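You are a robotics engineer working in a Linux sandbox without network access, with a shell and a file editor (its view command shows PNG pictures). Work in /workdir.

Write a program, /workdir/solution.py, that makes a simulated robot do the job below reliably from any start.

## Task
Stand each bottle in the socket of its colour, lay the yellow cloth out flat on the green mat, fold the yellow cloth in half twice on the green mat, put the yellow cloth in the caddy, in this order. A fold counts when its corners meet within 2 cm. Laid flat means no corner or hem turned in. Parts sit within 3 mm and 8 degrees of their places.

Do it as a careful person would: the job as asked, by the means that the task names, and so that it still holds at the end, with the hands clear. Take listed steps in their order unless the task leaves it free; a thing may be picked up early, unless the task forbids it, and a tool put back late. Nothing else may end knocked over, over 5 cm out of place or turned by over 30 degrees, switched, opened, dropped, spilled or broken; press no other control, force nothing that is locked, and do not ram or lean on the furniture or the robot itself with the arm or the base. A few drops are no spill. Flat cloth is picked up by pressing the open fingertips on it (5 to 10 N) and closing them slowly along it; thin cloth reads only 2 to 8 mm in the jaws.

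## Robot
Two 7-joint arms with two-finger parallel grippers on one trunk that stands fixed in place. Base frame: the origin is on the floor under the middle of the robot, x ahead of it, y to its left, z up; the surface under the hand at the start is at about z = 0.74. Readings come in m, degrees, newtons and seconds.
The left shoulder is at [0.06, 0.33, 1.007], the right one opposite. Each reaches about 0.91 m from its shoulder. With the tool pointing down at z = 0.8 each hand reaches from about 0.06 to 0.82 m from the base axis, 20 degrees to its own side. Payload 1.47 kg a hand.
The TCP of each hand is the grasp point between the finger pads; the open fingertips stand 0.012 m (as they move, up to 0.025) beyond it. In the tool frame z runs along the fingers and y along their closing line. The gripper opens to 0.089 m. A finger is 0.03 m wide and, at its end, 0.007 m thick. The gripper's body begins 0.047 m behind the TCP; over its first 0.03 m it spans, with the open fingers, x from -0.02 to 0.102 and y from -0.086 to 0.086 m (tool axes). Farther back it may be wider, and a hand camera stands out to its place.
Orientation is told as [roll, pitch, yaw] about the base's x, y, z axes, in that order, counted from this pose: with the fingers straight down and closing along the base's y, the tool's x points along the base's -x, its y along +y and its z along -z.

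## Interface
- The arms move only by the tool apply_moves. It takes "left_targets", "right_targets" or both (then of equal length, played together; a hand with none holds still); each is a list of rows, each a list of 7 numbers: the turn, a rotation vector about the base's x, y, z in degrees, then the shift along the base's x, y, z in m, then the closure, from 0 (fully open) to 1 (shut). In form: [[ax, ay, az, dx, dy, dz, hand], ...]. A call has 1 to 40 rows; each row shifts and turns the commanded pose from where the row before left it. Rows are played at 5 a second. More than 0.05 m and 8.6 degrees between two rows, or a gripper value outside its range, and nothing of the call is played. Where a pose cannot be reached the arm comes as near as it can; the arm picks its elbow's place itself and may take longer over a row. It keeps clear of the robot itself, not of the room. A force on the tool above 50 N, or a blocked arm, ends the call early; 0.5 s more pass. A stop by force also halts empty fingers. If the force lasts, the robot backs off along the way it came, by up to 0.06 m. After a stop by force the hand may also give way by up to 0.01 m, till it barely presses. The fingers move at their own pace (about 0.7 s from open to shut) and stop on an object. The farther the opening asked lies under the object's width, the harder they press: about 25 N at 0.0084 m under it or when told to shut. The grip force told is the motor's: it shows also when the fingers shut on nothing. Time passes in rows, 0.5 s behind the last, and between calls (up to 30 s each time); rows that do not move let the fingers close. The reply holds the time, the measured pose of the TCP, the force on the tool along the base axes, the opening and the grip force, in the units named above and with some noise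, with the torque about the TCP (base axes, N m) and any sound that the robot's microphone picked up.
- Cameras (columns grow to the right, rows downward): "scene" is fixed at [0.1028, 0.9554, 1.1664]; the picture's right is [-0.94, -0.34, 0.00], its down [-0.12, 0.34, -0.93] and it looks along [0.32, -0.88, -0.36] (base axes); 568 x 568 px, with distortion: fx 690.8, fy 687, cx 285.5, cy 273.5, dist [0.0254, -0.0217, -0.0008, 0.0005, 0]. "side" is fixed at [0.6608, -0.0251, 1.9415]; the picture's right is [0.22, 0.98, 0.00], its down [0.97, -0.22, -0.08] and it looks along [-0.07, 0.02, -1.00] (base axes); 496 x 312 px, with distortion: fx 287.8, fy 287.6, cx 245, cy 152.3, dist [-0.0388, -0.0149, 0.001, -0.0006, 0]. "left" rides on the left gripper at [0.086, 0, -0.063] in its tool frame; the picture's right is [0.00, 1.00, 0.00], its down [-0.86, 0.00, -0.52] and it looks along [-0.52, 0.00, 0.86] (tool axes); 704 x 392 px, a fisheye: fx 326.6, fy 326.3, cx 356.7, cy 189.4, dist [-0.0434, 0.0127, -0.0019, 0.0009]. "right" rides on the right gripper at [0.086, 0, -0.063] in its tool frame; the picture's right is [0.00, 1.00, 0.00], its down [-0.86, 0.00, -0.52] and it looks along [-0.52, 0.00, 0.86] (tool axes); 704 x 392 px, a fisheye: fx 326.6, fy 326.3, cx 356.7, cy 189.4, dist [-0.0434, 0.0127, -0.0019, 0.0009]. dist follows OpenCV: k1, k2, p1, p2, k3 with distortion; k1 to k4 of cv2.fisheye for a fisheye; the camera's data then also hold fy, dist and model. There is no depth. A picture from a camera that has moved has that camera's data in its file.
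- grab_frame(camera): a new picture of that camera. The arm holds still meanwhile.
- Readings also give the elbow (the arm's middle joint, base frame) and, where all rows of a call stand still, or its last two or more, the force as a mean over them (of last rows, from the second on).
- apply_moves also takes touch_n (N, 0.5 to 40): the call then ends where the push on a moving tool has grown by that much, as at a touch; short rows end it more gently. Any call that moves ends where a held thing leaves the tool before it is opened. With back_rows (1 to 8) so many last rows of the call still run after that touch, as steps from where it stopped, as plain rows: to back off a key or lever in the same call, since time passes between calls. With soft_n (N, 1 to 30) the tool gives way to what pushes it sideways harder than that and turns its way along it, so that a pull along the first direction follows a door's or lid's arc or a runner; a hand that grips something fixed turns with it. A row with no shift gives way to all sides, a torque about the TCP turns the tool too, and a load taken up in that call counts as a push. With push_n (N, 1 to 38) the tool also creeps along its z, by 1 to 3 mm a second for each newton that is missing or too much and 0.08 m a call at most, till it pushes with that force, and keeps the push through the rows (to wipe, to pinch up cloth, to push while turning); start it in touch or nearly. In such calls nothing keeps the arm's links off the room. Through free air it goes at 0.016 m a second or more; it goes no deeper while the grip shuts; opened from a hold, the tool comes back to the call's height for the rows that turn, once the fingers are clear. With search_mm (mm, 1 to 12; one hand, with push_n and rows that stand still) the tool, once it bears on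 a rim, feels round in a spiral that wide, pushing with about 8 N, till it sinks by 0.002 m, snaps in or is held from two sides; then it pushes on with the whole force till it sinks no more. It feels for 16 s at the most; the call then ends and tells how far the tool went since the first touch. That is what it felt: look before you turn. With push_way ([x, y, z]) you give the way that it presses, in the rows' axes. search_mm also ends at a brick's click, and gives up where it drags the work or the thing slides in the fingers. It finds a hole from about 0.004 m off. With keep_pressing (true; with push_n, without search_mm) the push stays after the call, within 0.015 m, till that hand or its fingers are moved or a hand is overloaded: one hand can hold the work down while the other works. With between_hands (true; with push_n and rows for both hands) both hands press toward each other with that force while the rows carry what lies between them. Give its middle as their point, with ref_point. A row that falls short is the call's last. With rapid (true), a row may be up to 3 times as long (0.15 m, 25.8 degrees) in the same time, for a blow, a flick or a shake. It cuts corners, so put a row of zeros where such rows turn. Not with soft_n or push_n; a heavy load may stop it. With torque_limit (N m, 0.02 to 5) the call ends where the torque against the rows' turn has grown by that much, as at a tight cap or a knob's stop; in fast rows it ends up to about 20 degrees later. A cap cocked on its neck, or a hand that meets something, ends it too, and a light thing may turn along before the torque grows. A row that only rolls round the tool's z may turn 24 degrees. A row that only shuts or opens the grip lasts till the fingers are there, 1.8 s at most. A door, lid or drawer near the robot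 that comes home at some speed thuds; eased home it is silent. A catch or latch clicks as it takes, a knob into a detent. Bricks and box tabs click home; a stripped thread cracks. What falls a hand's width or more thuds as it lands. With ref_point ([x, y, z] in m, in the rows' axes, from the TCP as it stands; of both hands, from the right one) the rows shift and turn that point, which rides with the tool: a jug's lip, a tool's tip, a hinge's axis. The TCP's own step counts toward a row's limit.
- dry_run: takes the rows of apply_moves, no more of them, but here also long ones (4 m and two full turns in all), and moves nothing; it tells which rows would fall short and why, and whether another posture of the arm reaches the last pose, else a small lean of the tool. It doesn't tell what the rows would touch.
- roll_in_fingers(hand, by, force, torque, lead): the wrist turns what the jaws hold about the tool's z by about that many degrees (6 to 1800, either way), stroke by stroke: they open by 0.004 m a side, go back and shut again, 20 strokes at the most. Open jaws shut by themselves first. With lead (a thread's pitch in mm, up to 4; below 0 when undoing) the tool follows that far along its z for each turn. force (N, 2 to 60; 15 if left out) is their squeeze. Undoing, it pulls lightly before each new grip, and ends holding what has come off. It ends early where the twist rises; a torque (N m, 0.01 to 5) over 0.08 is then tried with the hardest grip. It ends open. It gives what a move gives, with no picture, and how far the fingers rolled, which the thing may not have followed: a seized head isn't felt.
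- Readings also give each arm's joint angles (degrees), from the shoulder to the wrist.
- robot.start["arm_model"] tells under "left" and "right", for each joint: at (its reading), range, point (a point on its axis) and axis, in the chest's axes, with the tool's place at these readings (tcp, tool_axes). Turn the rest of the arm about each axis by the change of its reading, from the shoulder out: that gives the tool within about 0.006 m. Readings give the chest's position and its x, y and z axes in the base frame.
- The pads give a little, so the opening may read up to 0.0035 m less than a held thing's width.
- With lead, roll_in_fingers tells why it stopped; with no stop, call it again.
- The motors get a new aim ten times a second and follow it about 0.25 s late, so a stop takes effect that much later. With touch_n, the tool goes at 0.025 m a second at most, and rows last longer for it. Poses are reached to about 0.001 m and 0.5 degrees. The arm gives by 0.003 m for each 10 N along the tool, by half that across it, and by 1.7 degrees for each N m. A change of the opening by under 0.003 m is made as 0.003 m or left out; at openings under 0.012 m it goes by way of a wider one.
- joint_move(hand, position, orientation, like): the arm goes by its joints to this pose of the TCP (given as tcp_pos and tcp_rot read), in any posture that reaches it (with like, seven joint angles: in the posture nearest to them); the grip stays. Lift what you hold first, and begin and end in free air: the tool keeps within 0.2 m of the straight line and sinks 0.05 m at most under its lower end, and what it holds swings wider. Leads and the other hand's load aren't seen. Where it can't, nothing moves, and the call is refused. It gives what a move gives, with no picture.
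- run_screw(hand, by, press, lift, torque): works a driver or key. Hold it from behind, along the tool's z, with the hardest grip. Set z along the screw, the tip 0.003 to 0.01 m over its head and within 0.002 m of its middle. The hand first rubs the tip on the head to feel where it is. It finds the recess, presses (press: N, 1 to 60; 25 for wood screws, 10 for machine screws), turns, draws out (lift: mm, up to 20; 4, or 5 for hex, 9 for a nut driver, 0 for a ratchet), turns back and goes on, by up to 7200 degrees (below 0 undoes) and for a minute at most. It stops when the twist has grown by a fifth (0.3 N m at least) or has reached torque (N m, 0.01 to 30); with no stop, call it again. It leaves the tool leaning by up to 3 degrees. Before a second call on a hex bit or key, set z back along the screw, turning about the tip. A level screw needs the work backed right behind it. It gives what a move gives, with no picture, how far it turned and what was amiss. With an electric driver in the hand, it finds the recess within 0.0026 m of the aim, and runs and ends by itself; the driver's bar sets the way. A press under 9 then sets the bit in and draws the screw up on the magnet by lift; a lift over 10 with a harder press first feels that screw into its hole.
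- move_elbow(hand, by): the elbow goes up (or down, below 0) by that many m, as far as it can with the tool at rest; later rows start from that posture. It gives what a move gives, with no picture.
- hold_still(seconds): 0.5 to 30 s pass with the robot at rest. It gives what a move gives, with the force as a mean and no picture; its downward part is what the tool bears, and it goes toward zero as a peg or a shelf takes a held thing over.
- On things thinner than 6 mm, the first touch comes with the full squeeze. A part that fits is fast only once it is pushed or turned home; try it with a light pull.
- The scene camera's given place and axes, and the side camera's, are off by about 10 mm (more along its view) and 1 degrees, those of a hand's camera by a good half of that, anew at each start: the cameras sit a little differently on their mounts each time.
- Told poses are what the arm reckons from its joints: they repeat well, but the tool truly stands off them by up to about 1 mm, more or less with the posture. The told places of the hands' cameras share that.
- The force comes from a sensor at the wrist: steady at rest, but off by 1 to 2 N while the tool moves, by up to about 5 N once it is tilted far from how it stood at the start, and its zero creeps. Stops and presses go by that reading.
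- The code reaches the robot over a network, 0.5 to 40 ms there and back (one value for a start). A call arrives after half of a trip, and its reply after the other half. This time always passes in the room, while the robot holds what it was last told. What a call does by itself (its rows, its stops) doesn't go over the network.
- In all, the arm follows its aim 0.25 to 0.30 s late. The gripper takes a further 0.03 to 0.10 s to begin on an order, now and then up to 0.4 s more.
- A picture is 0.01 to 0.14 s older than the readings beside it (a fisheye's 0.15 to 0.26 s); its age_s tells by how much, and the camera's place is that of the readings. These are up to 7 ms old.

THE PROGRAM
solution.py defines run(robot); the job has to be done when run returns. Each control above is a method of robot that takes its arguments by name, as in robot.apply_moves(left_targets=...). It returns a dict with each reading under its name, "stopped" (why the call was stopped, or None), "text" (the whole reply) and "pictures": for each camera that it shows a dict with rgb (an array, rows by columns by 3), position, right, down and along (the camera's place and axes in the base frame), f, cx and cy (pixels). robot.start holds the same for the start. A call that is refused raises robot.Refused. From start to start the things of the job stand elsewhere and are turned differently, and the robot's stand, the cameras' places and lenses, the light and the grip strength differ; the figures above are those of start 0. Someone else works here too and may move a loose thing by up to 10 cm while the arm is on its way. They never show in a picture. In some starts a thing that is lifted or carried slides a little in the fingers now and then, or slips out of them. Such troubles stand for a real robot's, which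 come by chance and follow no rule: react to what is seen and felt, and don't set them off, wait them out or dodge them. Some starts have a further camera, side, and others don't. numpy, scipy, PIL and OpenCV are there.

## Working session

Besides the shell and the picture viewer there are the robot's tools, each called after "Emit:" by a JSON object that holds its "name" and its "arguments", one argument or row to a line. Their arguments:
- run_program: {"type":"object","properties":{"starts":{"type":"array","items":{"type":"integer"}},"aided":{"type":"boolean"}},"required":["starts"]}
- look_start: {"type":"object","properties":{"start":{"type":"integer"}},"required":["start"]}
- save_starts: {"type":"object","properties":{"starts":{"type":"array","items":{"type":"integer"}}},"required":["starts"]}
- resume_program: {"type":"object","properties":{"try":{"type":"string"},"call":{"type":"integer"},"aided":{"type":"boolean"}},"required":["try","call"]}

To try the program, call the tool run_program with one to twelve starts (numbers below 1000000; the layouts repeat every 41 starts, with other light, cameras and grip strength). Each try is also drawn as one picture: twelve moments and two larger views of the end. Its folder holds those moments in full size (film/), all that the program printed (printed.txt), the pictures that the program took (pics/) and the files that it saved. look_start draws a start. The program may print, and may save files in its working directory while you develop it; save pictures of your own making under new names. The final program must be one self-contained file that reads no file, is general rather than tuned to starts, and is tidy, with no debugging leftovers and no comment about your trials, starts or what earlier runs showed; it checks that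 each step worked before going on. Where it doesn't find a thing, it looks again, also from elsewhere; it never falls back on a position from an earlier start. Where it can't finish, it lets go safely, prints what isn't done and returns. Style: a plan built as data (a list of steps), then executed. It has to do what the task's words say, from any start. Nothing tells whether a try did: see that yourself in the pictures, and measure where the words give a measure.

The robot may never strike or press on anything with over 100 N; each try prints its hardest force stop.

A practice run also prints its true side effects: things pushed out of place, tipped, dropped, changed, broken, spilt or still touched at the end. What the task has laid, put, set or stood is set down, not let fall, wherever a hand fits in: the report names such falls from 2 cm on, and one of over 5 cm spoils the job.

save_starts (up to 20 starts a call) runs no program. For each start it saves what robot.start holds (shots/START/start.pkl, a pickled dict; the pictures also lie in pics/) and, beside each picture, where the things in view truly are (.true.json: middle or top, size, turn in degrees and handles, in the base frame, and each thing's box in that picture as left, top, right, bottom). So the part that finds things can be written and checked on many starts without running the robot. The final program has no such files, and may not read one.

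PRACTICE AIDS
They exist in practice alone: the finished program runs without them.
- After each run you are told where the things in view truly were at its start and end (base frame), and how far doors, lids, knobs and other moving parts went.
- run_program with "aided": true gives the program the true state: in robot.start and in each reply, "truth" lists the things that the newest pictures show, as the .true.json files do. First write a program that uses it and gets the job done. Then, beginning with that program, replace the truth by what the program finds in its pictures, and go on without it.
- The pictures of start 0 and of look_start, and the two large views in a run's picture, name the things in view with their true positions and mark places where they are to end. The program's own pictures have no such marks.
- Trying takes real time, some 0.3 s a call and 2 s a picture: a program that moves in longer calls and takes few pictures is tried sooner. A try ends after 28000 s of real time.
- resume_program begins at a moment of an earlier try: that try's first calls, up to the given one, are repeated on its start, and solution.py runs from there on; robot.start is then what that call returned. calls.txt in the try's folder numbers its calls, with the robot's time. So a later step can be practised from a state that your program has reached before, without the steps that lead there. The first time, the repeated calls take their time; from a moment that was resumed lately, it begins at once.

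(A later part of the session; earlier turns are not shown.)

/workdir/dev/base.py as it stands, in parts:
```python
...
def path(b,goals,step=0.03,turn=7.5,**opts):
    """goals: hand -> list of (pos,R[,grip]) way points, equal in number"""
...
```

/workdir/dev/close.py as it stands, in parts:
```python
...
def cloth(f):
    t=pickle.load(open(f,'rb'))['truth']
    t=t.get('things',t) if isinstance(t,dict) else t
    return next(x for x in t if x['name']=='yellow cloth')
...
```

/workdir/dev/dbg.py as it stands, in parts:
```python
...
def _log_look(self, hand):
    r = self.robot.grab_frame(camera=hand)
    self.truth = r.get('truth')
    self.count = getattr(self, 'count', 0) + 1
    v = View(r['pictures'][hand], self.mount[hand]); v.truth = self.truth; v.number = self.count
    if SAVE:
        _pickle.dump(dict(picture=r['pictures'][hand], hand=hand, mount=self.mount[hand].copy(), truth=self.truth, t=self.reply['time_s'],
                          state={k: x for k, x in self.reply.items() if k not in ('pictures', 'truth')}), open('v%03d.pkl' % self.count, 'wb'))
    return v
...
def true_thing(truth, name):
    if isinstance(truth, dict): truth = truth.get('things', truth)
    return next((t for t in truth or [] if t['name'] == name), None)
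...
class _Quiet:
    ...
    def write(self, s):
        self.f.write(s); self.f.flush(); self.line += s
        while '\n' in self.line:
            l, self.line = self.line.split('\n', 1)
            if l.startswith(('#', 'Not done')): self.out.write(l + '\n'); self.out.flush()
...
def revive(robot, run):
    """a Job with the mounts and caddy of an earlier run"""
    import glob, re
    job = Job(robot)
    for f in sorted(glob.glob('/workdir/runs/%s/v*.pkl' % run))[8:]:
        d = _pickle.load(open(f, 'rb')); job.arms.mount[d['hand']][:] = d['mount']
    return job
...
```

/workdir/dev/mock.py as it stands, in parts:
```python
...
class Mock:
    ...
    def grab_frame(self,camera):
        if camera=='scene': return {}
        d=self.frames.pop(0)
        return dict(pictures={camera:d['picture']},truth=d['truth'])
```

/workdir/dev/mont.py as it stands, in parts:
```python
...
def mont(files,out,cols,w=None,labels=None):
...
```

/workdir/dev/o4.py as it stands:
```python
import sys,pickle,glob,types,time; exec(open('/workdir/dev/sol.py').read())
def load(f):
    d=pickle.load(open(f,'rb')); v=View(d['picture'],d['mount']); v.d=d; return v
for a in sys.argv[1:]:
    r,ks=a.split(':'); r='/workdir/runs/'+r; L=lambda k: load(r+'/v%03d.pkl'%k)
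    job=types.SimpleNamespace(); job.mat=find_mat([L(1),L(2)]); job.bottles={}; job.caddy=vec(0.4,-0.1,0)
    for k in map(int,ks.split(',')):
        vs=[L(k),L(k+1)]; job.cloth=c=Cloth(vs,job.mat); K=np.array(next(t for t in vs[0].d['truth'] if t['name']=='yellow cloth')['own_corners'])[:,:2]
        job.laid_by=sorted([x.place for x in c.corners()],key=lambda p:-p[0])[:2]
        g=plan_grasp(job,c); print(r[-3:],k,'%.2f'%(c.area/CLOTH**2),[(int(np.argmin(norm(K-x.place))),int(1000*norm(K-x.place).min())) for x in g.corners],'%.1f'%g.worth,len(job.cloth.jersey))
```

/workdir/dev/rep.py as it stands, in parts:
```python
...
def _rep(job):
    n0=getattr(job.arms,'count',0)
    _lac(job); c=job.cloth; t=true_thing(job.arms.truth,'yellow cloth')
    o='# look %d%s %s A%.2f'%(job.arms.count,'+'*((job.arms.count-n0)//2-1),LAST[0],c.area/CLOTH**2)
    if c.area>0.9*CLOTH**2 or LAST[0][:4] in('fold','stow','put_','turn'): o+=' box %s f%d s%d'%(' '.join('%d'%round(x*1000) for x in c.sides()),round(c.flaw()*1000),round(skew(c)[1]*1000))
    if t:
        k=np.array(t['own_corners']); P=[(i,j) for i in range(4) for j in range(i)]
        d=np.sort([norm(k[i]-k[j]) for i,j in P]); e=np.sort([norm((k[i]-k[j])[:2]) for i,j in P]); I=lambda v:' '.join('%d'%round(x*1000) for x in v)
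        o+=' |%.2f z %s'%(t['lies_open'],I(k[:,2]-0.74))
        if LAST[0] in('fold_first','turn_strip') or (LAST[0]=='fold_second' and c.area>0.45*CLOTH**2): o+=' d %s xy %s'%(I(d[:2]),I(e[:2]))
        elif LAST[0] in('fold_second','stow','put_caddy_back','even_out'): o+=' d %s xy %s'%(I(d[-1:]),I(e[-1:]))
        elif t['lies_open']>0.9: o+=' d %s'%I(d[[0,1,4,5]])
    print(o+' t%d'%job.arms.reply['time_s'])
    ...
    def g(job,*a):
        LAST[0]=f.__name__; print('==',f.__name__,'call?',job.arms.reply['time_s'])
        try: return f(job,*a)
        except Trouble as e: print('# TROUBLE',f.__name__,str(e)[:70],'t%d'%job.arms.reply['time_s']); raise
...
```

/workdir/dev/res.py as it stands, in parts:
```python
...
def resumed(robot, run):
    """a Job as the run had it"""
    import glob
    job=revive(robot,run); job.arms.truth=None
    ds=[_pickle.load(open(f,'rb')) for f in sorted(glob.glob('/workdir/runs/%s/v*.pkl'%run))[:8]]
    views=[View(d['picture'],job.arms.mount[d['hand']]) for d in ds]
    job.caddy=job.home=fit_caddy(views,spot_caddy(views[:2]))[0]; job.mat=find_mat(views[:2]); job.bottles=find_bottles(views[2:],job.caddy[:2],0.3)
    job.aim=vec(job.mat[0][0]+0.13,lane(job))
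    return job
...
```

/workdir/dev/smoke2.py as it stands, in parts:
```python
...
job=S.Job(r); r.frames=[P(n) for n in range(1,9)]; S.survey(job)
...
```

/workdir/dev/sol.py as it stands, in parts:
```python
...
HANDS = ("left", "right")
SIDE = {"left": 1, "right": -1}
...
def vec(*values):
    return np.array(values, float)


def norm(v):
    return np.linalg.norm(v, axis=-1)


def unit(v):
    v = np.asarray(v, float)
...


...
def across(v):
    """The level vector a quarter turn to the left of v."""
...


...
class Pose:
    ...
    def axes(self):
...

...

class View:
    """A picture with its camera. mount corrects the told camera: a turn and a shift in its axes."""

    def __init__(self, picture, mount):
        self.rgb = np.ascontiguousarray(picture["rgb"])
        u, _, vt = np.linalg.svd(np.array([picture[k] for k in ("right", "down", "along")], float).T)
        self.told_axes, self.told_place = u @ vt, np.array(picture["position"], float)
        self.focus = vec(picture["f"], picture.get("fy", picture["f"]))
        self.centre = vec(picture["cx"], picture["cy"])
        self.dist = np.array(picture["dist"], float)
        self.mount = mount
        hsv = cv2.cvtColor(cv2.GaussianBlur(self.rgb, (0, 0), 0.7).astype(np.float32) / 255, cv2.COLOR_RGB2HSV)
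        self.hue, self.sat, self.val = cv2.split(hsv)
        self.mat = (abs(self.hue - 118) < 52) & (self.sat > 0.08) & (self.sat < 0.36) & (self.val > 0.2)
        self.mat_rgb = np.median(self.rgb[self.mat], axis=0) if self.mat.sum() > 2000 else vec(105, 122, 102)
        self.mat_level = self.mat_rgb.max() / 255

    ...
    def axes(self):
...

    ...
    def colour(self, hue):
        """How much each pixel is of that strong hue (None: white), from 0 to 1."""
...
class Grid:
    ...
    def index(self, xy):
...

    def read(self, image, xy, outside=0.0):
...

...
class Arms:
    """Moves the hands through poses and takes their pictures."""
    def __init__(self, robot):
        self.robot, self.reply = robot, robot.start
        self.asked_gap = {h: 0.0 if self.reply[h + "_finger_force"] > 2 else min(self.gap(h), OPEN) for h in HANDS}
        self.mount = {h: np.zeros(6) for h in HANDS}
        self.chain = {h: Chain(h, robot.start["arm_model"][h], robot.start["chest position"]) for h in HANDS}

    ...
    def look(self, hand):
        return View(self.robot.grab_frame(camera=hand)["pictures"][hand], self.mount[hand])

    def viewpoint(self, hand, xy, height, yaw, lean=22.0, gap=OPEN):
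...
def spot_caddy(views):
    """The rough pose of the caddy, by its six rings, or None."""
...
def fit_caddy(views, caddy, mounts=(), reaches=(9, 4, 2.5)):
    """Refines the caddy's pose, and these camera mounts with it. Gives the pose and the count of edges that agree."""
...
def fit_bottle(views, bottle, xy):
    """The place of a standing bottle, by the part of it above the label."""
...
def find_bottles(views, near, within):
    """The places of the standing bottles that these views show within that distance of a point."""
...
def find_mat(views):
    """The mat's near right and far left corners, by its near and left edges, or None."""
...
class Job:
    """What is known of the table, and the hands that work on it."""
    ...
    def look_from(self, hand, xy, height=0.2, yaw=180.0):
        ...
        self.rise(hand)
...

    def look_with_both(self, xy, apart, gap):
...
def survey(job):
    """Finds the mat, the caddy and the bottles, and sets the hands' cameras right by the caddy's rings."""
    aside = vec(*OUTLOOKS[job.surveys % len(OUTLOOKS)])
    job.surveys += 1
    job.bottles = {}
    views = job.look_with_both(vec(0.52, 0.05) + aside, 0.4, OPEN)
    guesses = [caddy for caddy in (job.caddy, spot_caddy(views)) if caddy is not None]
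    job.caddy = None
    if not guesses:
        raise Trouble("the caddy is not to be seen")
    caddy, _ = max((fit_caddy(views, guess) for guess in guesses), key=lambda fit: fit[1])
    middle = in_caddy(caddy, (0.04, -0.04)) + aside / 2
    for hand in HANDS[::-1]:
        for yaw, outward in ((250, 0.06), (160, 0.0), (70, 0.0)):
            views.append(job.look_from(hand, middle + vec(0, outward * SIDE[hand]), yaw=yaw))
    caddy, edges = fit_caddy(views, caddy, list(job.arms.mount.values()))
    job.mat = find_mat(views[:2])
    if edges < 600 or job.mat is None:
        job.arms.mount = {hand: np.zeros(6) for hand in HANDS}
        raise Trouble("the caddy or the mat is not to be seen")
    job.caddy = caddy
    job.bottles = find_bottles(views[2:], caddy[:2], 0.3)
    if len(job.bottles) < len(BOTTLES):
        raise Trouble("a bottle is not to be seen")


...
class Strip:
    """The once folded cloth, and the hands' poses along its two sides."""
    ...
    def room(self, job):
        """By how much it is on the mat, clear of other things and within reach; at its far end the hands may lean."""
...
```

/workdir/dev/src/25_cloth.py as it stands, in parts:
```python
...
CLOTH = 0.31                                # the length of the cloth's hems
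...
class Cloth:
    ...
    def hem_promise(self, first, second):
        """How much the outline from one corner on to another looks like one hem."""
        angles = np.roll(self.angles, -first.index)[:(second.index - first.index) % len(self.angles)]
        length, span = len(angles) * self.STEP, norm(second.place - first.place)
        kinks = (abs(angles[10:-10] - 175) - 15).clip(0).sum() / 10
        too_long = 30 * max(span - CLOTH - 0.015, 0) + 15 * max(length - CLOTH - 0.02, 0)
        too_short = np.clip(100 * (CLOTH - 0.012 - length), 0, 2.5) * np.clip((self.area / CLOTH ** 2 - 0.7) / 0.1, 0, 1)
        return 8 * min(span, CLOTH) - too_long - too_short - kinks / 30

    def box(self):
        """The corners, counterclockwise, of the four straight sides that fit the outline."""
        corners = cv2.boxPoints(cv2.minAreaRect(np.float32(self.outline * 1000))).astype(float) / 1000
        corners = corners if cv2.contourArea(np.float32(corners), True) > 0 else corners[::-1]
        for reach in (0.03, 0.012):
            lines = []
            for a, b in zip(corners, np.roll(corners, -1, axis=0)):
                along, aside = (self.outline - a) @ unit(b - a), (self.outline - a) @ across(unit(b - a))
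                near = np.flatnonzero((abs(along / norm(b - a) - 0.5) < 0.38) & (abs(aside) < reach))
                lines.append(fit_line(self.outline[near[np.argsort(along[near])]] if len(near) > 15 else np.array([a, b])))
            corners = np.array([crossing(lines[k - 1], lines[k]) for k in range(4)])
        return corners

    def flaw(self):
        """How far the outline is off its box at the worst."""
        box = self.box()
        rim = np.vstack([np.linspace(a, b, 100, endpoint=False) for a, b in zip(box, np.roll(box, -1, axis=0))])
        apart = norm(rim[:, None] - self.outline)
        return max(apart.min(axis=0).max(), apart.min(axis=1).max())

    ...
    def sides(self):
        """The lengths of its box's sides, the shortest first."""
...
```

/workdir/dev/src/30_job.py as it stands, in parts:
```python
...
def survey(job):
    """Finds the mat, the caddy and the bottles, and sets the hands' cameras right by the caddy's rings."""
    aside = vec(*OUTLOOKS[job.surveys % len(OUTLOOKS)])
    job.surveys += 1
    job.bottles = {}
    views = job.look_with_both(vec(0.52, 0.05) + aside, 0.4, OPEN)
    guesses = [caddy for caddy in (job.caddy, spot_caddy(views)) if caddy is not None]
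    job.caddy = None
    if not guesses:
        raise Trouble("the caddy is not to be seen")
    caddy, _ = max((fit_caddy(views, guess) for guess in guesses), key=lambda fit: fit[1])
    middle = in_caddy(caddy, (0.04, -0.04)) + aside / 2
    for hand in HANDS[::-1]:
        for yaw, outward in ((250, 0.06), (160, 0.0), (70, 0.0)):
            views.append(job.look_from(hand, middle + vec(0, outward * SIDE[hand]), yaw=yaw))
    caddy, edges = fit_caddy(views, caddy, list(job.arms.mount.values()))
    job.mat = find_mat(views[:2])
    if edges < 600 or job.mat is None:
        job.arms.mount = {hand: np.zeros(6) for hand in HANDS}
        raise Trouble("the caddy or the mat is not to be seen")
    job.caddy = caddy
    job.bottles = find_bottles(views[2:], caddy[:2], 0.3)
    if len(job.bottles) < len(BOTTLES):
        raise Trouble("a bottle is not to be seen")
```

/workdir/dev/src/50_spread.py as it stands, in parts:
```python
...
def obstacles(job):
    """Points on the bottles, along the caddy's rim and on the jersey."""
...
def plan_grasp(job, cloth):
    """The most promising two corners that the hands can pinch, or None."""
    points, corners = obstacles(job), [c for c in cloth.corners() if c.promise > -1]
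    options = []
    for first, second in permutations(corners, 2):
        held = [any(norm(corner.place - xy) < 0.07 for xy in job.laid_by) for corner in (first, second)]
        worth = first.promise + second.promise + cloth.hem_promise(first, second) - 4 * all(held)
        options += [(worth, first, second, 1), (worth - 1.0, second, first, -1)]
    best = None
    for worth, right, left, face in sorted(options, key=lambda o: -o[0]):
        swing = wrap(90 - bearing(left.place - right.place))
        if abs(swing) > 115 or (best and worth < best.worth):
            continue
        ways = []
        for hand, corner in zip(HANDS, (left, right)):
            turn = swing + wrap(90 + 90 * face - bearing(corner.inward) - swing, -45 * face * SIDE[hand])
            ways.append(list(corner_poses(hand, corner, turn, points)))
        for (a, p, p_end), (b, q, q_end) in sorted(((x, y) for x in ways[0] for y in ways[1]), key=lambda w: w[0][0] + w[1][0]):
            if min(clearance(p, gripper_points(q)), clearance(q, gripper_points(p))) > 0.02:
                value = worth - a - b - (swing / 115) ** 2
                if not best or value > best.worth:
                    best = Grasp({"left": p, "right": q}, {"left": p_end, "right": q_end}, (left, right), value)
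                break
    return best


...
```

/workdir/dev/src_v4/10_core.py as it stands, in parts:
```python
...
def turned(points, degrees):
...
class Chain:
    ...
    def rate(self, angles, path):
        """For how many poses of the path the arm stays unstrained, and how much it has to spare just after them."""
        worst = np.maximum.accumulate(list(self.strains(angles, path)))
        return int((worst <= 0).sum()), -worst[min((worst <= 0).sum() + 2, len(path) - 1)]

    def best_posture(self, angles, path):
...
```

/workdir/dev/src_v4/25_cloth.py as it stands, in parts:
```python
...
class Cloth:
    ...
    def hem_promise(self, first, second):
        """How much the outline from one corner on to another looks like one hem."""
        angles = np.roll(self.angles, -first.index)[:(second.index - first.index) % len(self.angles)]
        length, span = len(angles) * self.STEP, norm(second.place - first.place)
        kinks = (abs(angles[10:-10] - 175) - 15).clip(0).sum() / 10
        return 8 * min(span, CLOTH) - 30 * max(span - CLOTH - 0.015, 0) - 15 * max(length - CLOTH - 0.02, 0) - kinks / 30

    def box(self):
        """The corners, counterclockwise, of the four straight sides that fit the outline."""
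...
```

```bash
cd /workdir/dev; python3 - <<'E'
p='src/25_cloth.py'; s=open(p).read()
a=s.index("        too_long = "); b=s.index("    def box(self)")
s=s[:a]+"        return 8 * min(span, CLOTH) - 30 * max(span - CLOTH - 0.015, 0) - 15 * max(length - CLOTH - 0.02, 0) - kinks / 30\n\n"+s[b:]
s=s.replace('''    def flaw(self):''','''    def length_way(self):
        box = self.box()
        return unit(max(box - np.roll(box, 1, axis=0), key=norm))

    def flaw(self):''')
open(p,'w').write(s)
p='src/50_spread.py'; s=open(p).read()
s=s.replace('''    """The most promising two corners that the hands can pinch, or None."""
    points, corners = obstacles(job), [c for c in cloth.corners() if c.promise > -1]
    options = []
''','''    """The most promising two corners that the hands can pinch, or None. A hem that is turned in stays so unless a long side is taken."""
    points, corners = obstacles(job), [c for c in cloth.corners() if c.promise > -1]
    turned_in = cloth.area > 0.72 * CLOTH ** 2 and cloth.sides() @ (-1, -1, 1, 1) > 0.036
    shunned, options = across(cloth.length_way()) * turned_in, []
''').replace('''- 4 * all(held)
''','''- 4 * all(held)
        worth -= 4 * abs(unit(second.place - first.place) @ shunned)
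''')
open(p,'w').write(s)
E
./mk.sh; python3 o4.py 064_start130:27,29,31,33 064_start131:31,33,35,37,39 064_start122:27,29 064_start123:31,33; grep -a -E "TROUBLE|caddy|stopped" /workdir/runs/064_start129/log.txt | cut -c1-260; python3 - <<'E'
import sys; sys.path.insert(0,'/workdir/dev')
import pickle,cv2
from mont import mont
ims=[pickle.load(open('/workdir/runs/064_start129/v%03d.pkl'%k,'rb'))['picture']['rgb'][...,::-1].copy() for k in (3,5,6,8)]
mont(ims,'/workdir/dev/m1.png',2)
E
```

```text
130 27 0.90 [(2, 24), (3, 32)] 3.0 192
130 29 0.90 [(3, 15), (2, 29)] 3.2 191
130 31 0.87 [(0, 7), (1, 9)] 3.3 189
130 33 0.86 [(3, 30), (0, 2)] 1.5 184
131 31 0.76 [(3, 76), (0, 3)] 0.7 133
131 33 0.86 [(0, 3), (1, 11)] 3.4 143
131 35 0.91 [(3, 29), (0, 4)] 1.7 139
131 37 0.90 [(0, 2), (1, 9)] 3.4 145
131 39 0.90 [(3, 24), (0, 1)] 0.4 137
122 27 0.81 [(3, 54), (0, 4)] 1.7 165
122 29 0.89 [(0, 1), (1, 6)] 4.8 162
123 31 0.83 [(1, 23), (0, 9)] 4.4 140
123 33 0.90 [(0, 3), (1, 4)] 4.5 128
   caddy (array([ 0.4374, -0.0381,  1.463 ]), 217) 2
   caddy (array([ 0.4256, -0.0409, -0.0846]), 1531) 8
# TROUBLE survey a bottle is not to be seen ['red', 'purple', 'white', 'blue', 'orange']
   caddy (array([ 0.4253, -0.041 , -0.1099]), 439) 2
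   caddy (array([ 0.4253, -0.041 , -0.1052]), 438) 2
   caddy (array([ 0.4259, -0.041 , -0.006 ]), 1593) 8
# TROUBLE survey a bottle is not to be seen ['purple', 'white', 'blue', 'orange', 'green']
   caddy (array([ 0.4253, -0.04  , -0.2205]), 337) 2
   caddy (array([ 0.4253, -0.04  , -0.2175]), 338) 2
   . n3 t110.2 r2 r[0.4524, -0.1208, 0.9501] y-91 l[-6.0, 17.0] F[0.1, -0.2, -0.1] g88.9 b[-0.46  1.28] p[-0.47  1.27]  the right forearm leant on something, up to 35 N stopped in row 3 (right hand): the arm was blocked (forearm on something outside); the comm
# TROUBLE survey stopped in row 3 (right hand): the arm was blocked (forearm on something outside); the commanded pose is now the measured one []
Looking again: stopped in row 3 (right hand): the arm was blocked (forearm on something outside); the commanded pose is now the measured one
   caddy (array([ 0.4266, -0.0413, -0.0668]), 370) 2
   caddy (array([ 0.4259, -0.0406, -0.2433]), 1606) 8
# TROUBLE survey a bottle is not to be seen ['purple', 'white', 'blue', 'orange', 'green']
Not done: put the caddy back in its place
Not done: put the cloth in the caddy
```

View /workdir/dev/m1.png

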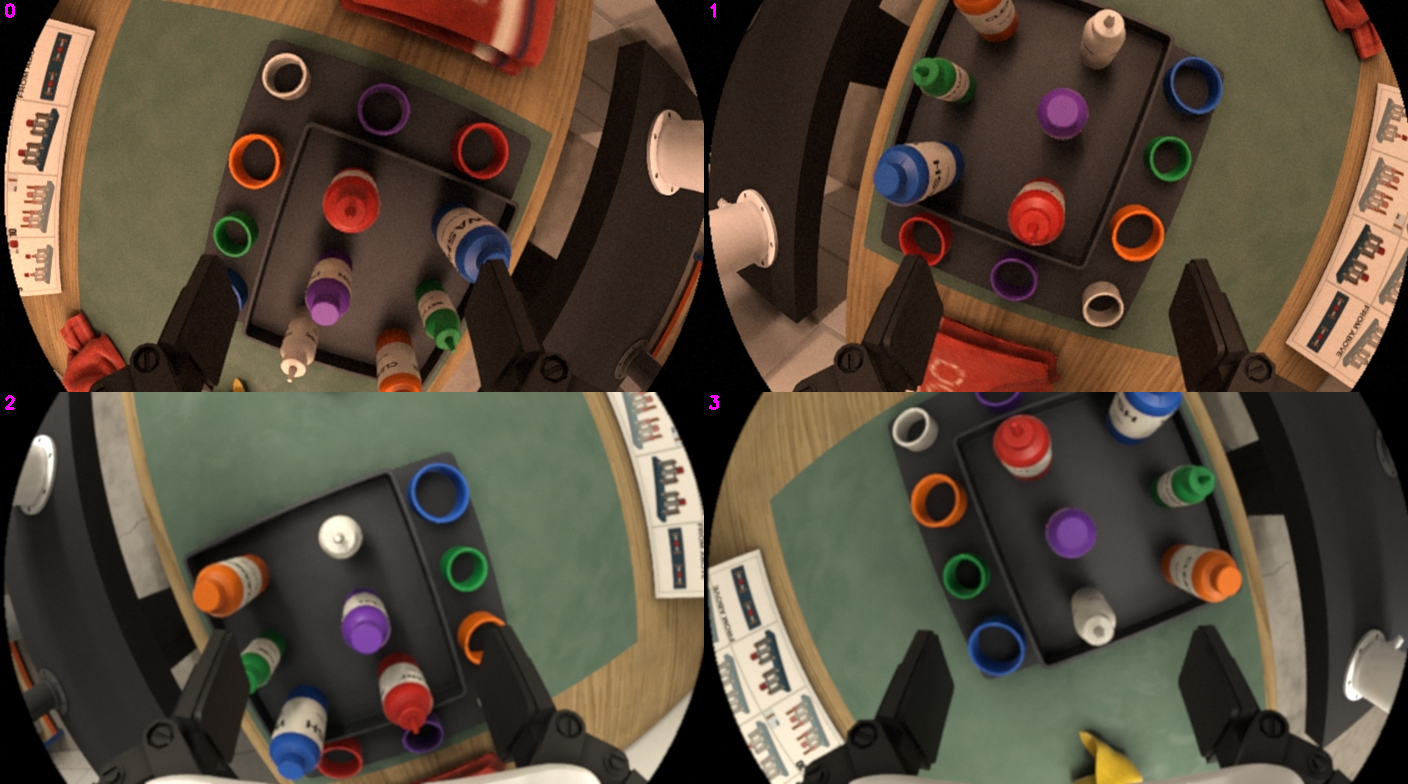

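```bash
cd /workdir/dev; cat > o5.py <<'E'
import sys,pickle,glob,types,time; exec(open('/workdir/dev/sol.py').read())
def mode(rgb):
    px=cv2.blur(rgb.astype(np.float32),(5,5))[::3,::3].reshape(-1,3); px=px[(px.min(axis=1)>25)&(px.max(axis=1)<245)]
    t=np.log(px[:,[0,2]]/px[:,1:2]); H,ex,ey=np.histogram2d(*t.T,bins=60,range=[(-0.6,0.6),(-0.7,0.5)])
    H=ndimage.gaussian_filter(H,1.0); pk=np.argwhere((H==ndimage.maximum_filter(H,5))&(H>0.15*H.max()))
    c=np.array([ex[pk[0,0]],ey[pk[0,1]]])+0.01; m=norm(t-c)<0.05
    return np.median(t[m],axis=0), np.median(px[m],axis=0), m.mean()
for r in ('064_start129','064_start130'):
  for h in HANDS:
    o=[]
    for f in sorted(glob.glob('/workdir/runs/%s/v*.pkl'%r))[:30:1]:
        d=pickle.load(open(f,'rb'))
        if d['hand']==h: t,c,s=mode(d['picture']['rgb']); o.append('%d,%d/%d'%(100*t[0],100*t[1],c[1]))
    print(r[-3:],h,*o)
A=[]
for r in sorted(glob.glob('/workdir/runs/0[4-6]*')):
    fs=sorted(glob.glob(r+'/v*.pkl'))[:2]
    if len(fs)<2 or len(glob.glob(r+'/v*.pkl'))<10: continue
    for f in fs:
        t,c,s=mode(pickle.load(open(f,'rb'))['picture']['rgb']); A.append((int(r.split('start')[1]),*(100*t).round(),c[1].round(),round(100*s)))
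A=np.array(list({(a[0],i%2):a for i,a in enumerate(A)}.values())); print(len(A)); print(np.percentile(A[:,1:],[0,5,25,50,75,95,100],axis=0)); print(A[np.argsort(-A[:,1])[:6]])
E
python3 o5.py
```

```text
129 left -14,-21/98 -14,-20/118 -13,-19/120 -14,-21/110 -14,-20/114 -14,-21/97 -13,-19/116 -14,-21/104 -14,-21/106 -14,-21/112 -14,-21/106 -14,-20/104 -14,-21/114
129 right 7,-33/91 7,-33/101 7,-33/96 7,-33/92 7,-32/103 6,-33/106 7,-32/105 6,-33/99 7,-33/104 7,-33/100 7,-32/102 7,-33/101 7,-33/95 7,-33/96 7,-32/118 6,-33/103
130 left -18,-26/66 -18,-25/79 -17,-24/74 -18,-26/68 -18,-25/69 -18,-25/76 -18,-25/70 -18,-25/76
130 right -16,-26/84 -16,-26/80 -16,-25/86 -16,-26/86 -15,-25/89 -15,-25/86 -16,-26/84 2,-9/43 -16,-26/81 -16,-26/82 2,-9/41 -16,-26/81 -16,-25/86 -17,-26/82 -15,-25/86 -16,-26/81 -16,-25/88 -16,-25/87 -16,-25/95 -16,-25/94 -16,-25/89 -16,-26/87
80
[[-26.   -34.    66.    19.  ]
 [-19.   -25.05  85.95  22.95]
 [-16.   -23.    98.    25.  ]
 [-14.   -21.   104.    30.  ]
 [-12.   -19.   116.5   33.  ]
 [ -8.95 -15.95 134.3   37.  ]
 [  8.    -7.   158.    40.  ]]
[[129.   8. -34.  92.  25.]
 [ 85.  -5. -23.  97.  37.]
 [117.  -6. -23.  98.  25.]
 [122.  -8. -19. 133.  22.]
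 [119.  -9. -19. 114.  34.]
 [110.  -9. -23. 133.  32.]]
```

```bash
cd /workdir; python3 - <<'E'
import re,glob
for r in sorted(glob.glob('runs/064_*'))+sorted(glob.glob('runs/06[0-3]_*')):
    step='survey'; out=[]
    for l in open(r+'/log.txt',errors='ignore'):
        if l.startswith('=='): step=l.split()[1]
        m=re.search(r' r\[([^\]]*)\] y(-?\d+) l\[([^\]]*)\] F\[[^\]]*\] g[-\d.]+ b\[\s*(\S+)\s+\S+\s*\] p\[\s*(\S+)',l)
        if m and float(m[4])<-0.415: out.append('%s(%s y%s %s/%s)'%(step[:7],','.join('%.2f'%float(x) for x in m[1].split(',')[:2]),m[2],m[4],m[5]))
    if out: print(r[5:],len(out),*out[:5])
E
grep -a -B6 "forearm leant" runs/064_start129/log.txt | cut -c1-200
```

```text
064_start120 1 survey(0.47,-0.14 y-92 -0.46/-0.47)
064_start122 1 iron(0.30,-0.25 y-180 -0.42/-0.4)
064_start124 1 survey(0.47,-0.09 y-70 -0.44/-0.42)
064_start127 1 survey(0.48,-0.10 y-70 -0.43/-0.42)
064_start129 1 survey(0.45,-0.12 y-91 -0.46/-0.47)
   . tuck right [-64.0, -30.0, 77.0, 107.0, 27.0, 60.0, 7.0] [-27.0, -5.0, 54.0, 108.0, -7.0, 56.0, 31.0] [[0.08, -0.29, 1.3], [0.13, -0.38, 1.31]] t94.1 r2 
   . n12 t97.1 r3 r[0.4835, -0.0967, 0.9398] y-250 l[8.0, -21.0] F[0.1, -0.5, -0.1] g88.9 b[-0.37  1.27] p[-0.38  1.26] 
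   . n15 t100.7 r3 r[0.472, -0.0627, 0.9404] y-160 l[20.0, 7.0] F[0.2, -0.7, 0.1] g88.9 b[-0.37  1.32] p[-0.37  1.32] 
   . tuck right [-9.0, -14.0, 43.0, 136.0, 7.0, 33.0, 9.0] [7.0, -12.0, 28.0, 136.0, -1.0, 33.0, 15.0] [[0.04, -0.31, 1.3], [0.1, -0.39, 1.31]] t102.0 r2 
   . n15 t105.5 r3 r[0.4961, -0.0738, 0.9402] y-70 l[-8.0, 21.0] F[-0.2, -0.4, 0.2] g88.9 b[-0.4   1.29] p[-0.4   1.29] 
   . tuck right [8.0, 6.0, 14.0, 112.0, 23.0, 63.0, -100.0] [81.0, 15.0, -67.0, 110.0, 38.0, 70.0, -110.0] [[0.12, -0.24, 1.28], [0.15, -0.33, 1.31]] t108.0 r3 
   . n3 t110.2 r2 r[0.4524, -0.1208, 0.9501] y-91 l[-6.0, 17.0] F[0.1, -0.2, -0.1] g88.9 b[-0.46  1.28] p[-0.47  1.27]  the right forearm leant on something, up to 35 N stopped in row 3 (right hand): 
```

```bash
cd /workdir/dev; python3 - <<'E'
p='src/10_core.py'; s=open(p).read()
s=s.replace('''class View:
    """A picture with its camera. mount corrects the told camera: a turn and a shift in its axes."""

    def __init__(self, picture, mount):
        self.rgb = np.ascontiguousarray(picture["rgb"])
''','''MAT_RGB = vec(104, 120, 97)


def white_balance(rgb):
    """The gains that give the mat, the greenest of the picture's large patches, its usual colour."""
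    pixels = cv2.blur(rgb.astype(np.float32), (5, 5))[::3, ::3].reshape(-1, 3)
    pixels = pixels[(pixels.min(axis=1) > 25) & (pixels.max(axis=1) < 245)] / MAT_RGB
    tints = np.log(pixels[:, ::2] / pixels[:, 1:2])
    counts = ndimage.gaussian_filter(np.histogram2d(*tints.T, bins=50, range=[(-0.5, 0.5)] * 2)[0], 1.0)
    greenest = np.argwhere((counts == ndimage.maximum_filter(counts, 5)) & (counts >= 0.25 * counts.max()))[0]
    red, blue = np.median(tints[norm(tints + 0.49 - 0.02 * greenest) < 0.05], axis=0)
    return np.exp(-vec(red, 0, blue))


class View:
    """A picture with its camera. mount corrects the told camera: a turn and a shift in its axes."""

    def __init__(self, picture, mount, gains):
        self.rgb = np.ascontiguousarray(np.uint8((picture["rgb"] * gains).round().clip(0, 255)))
''').replace("else vec(105, 122, 102)","else MAT_RGB")
s=s.replace('''        return View(self.robot.grab_frame(camera=hand)["pictures"][hand], self.mount[hand])
''','''        picture = self.robot.grab_frame(camera=hand)["pictures"][hand]
        if hand not in self.gains:
            self.gains[hand] = white_balance(picture["rgb"])
        return View(picture, self.mount[hand], self.gains[hand])
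''').replace('''        self.mount = {h: np.zeros(6) for h in HANDS}
''','''        self.mount, self.gains = {h: np.zeros(6) for h in HANDS}, {}
''')
open(p,'w').write(s)
p='src/30_job.py'; s=open(p).read()
s=s.replace("    job.bottles = {}\n    views = job.look_with_both(vec(0.52","    job.bottles, job.arms.gains = {}, {}\n    views = job.look_with_both(vec(0.52")
open(p,'w').write(s)
p='dbg.py'; s=open(p).read()
s=s.replace("    v = View(r['pictures'][hand], self.mount[hand]);","    if hand not in self.gains: self.gains[hand] = white_balance(r['pictures'][hand]['rgb'])\n    v = View(r['pictures'][hand], self.mount[hand], self.gains[hand]);").replace("mount=self.mount[hand].copy(),","mount=self.mount[hand].copy(), gains=self.gains[hand],")
s=s.replace("job.arms.mount[d['hand']][:] = d['mount']","job.arms.mount[d['hand']][:] = d['mount']; job.arms.gains[d['hand']] = d.get('gains', np.ones(3))")
open(p,'w').write(s)
import re
for p in ('res.py','x15.py','x16.py','rect.py','o1.py','o4.py'):
    s=open(p).read()
    s=s.replace("View(d['picture'],d['mount'])","View(d['picture'],d['mount'],d.get('gains',1))").replace("View(d['picture'],job.arms.mount[d['hand']])","View(d['picture'],job.arms.mount[d['hand']],d.get('gains',1))")
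    open(p,'w').write(s)
E
./mk.sh; cat > o6.py <<'E'
import types,sys
from mock import *
S=types.ModuleType('S'); sys.modules['S']=S; exec(compile(open('/workdir/dev/sol.py').read(),'sol.py','exec'),S.__dict__)
S.Arms.look=lambda *a:None
for yaws in ((250,160,70),(250,170,90),(90,170,250),(70,160,250)):
  o=[]
  for mid in ((0.41,-0.08),(0.46,-0.08),(0.51,-0.08),(0.44,-0.11),(0.49,-0.055),(0.535,-0.05),(0.46,-0.18),(0.46,0.05)):
    r=Mock(); job=S.Job(r); job.look_with_both(S.vec(0.52,0.05),0.4,S.OPEN); r.out=0
    for hand in S.HANDS[::-1]:
        for yaw in yaws: job.look_from(hand,S.vec(*mid)+S.vec(0,0.06*(yaw==250)*S.SIDE[hand]),yaw=yaw)
    o.append('%.2f/%d'%(r.out,r.calls+r.tucks))
  print(yaws,*o)
E
python3 o6.py; cat > o7.py <<'E'
import sys,pickle,glob,types,time; exec(open('/workdir/dev/sol.py').read())
N={'blue':'bike wash bottle','green':'wet lube bottle','orange':'chain cleaner bottle','white':'dry lube bottle','purple':'frame polish bottle','red':'tyre sealant bottle'}
for r in sys.argv[1:]:
    ds=[pickle.load(open('%s/v%03d.pkl'%(r,k),'rb')) for k in range(1,9)]; G={d['hand']:white_balance(d['picture']['rgb']) for d in ds[:2]}; M={h:np.zeros(6) for h in HANDS}
    vs=[View(d['picture'],M[d['hand']],G[d['hand']]) for d in ds]
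    c,_=fit_caddy(vs[:2],spot_caddy(vs[:2])); c,e=fit_caddy(vs,c,list(M.values())); B=find_bottles(vs[2:],c[:2],0.3); T={t['name']:t for d in ds for t in d['truth']}
    print(r[-3:],[g.round(2).tolist() for g in G.values()],e,len(B),['%.1f/%.2f'%(1000*norm(xy-T[N[b.name]]['centre'][:2]),fit_bottle(vs[2:],b,xy)[1]) for b,xy in B.items()],find_mat(vs[:2])[0].round(3))
E
python3 o7.py /workdir/runs/064_start1{29,20,22,30}
```

```text
(250, 160, 70) 0.39/14 0.40/17 0.40/16 0.40/14 0.39/16 0.39/16 0.41/17 0.39/13
(250, 170, 90) 0.39/12 0.40/13 0.41/16 0.39/12 0.40/11 0.39/16 0.40/15 0.38/12
(90, 170, 250) 0.39/12 0.39/12 0.40/16 0.39/12 0.40/14 0.40/15 0.40/11 0.39/13
(70, 160, 250) 0.40/12 0.40/15 0.40/18 0.40/12 0.40/17 0.40/13 0.40/16 0.41/12
129 [[1.0, 1.0, 1.0], [0.8, 1.0, 1.13]] 2447 6 ['0.5/0.51', '0.4/0.64', '0.7/0.60', '0.7/0.71', '1.6/0.73', '0.4/0.58'] [ 0.293 -0.255]
120 [[0.99, 1.0, 0.97], [1.0, 1.0, 0.95]] 2776 6 ['0.3/0.75', '0.6/0.81', '0.5/0.65', '0.5/0.89', '0.5/0.82', '0.7/0.82'] [ 0.341 -0.252]
122 [[0.98, 1.0, 0.98], [0.94, 1.0, 0.98]] 2827 6 ['0.5/0.70', '0.7/0.77', '0.7/0.65', '1.5/0.80', '1.1/0.65', '1.1/0.73'] [ 0.296 -0.252]
130 [[1.05, 1.0, 1.05], [1.02, 1.0, 1.05]] 2758 6 ['0.6/0.77', '0.6/0.84', '0.4/0.76', '0.7/0.92', '0.4/0.82', '0.4/0.80'] [ 0.293 -0.255]
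```

```bash
cd /workdir/dev; python3 - <<'E'
p='src/10_core.py'; s=open(p).read()
s=s.replace('''        return int((worst <= 0).sum()), -worst[min((worst <= 0).sum() + 2, len(path) - 1)]
''','''        count = int((worst <= 0).sum() * (worst[:3].max() <= 0))
        return count, -worst[min(count + 2, len(path) - 1)]
''')
open(p,'w').write(s)
p='src/30_job.py'; s=open(p).read()
s=s.replace("((250, 0.06), (160, 0.0), (70, 0.0))","((250, 0.06), (165, 0.0), (85, 0.0))")
open(p,'w').write(s)
p='rep.py'; s=open(p).read()
s=s.replace("""o+=' d %s xy %s'%(I(d[-1:]),I(e[-1:]))""","""o+=' D%s '%I(d[-1:])+' '.join('%d,%d'%tuple(np.round(1000*q)) for q in turned(k[:,:2]-k[:,:2].mean(0),18))""")
s=s.replace("LAST[0][:4] in('fold','stow','put_','turn')","LAST[0][:4] in('fold','stow','put_','turn','even')")
s=s.replace("    if t:\n        k=np.array(t['own_corners']); P=","    if LAST[0]=='turn_strip': o+=' ax%d r%d'%(Strip(c.box()).axis,1000*Strip(c.box()).room(job))\n    if t:\n        k=np.array(t['own_corners']); P=")
s+='''_ys=yellow_share
def yellow_share(view,xy,r):
    v=_ys(view,xy,r); t=true_thing(view.truth,'yellow cloth'); o=''
    if t:
        k=np.array(t['own_corners']); k=k[np.argsort(norm(k[:,:2]-xy))[:2]]; o=' '.join('%d'%(1000*(z-0.74)) for z in k[:,2])
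    print('# lifted share %.2f z %s'%(v,o)); return v
_lo=look_over
def look_over(job,f): return _lo(job,f) and job.arms.reply['time_s']<LIMIT
LIMIT=800
'''
open(p,'w').write(s)
E
echo "PLAN=tuple(replace(s,tries=n) for s,n in zip(PLAN,(12,3,10,4,2,5,3,2,2,1)))" > lim.py; ./mk.sh dev/rep.py dev/lim.py; python3 smoke2.py 064_start126 'job.look_at_cloth():29,30' 'skew(job.cloth)[1]:' 'pull_square(job):' 'lies_square(job):' 'job.look_at_cloth():31,32' 'lies_lengthwise(job):' 'turn_strip(job):'  'fold_second(job):31' 'job.look_at_cloth():33,34' 'quartered(job):' 'even_out(job):' 'folded_twice(job):' 'stow(job):21,22' 2>&1 | cut -c1-200
```

```text
# look 10 start A1.03 box 312 312 313 315 f4 s13 |1.00 z 3 1 1 1 d 311 315 437 452 t0
# job.look_at_cloth() None 1 left 0
# skew(job.cloth)[1] 0.013331486952172567 0 left 0
# pull_square(job) None 7 left 0
# lies_square(job) False 0 left 0
# look 12 start A0.53 |0.51 z 7 4 5 3 t0
# job.look_at_cloth() None 4 left 0
# lies_lengthwise(job) False 0 left 0
# turn_strip(job) None 6 left 0
# pinched 4.0 from 50
# pinched 4.0 from 50
# lifted share 0.98 z 3 7
# fold_second(job) RAISED Trouble('the fingers did not get both layers')
# look 15 start A0.27 |0.27 z 17 5 1 12 t0
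# job.look_at_cloth() None 4 left 0
# quartered(job) True 0 left 0
# even_out(job) None 13 left 0
# folded_twice(job) False 0 left 0
# pinched 4.0 from 50
# stow(job) None 13 left 0
# smoke: calls 73 tucks 11 out 0.44
```

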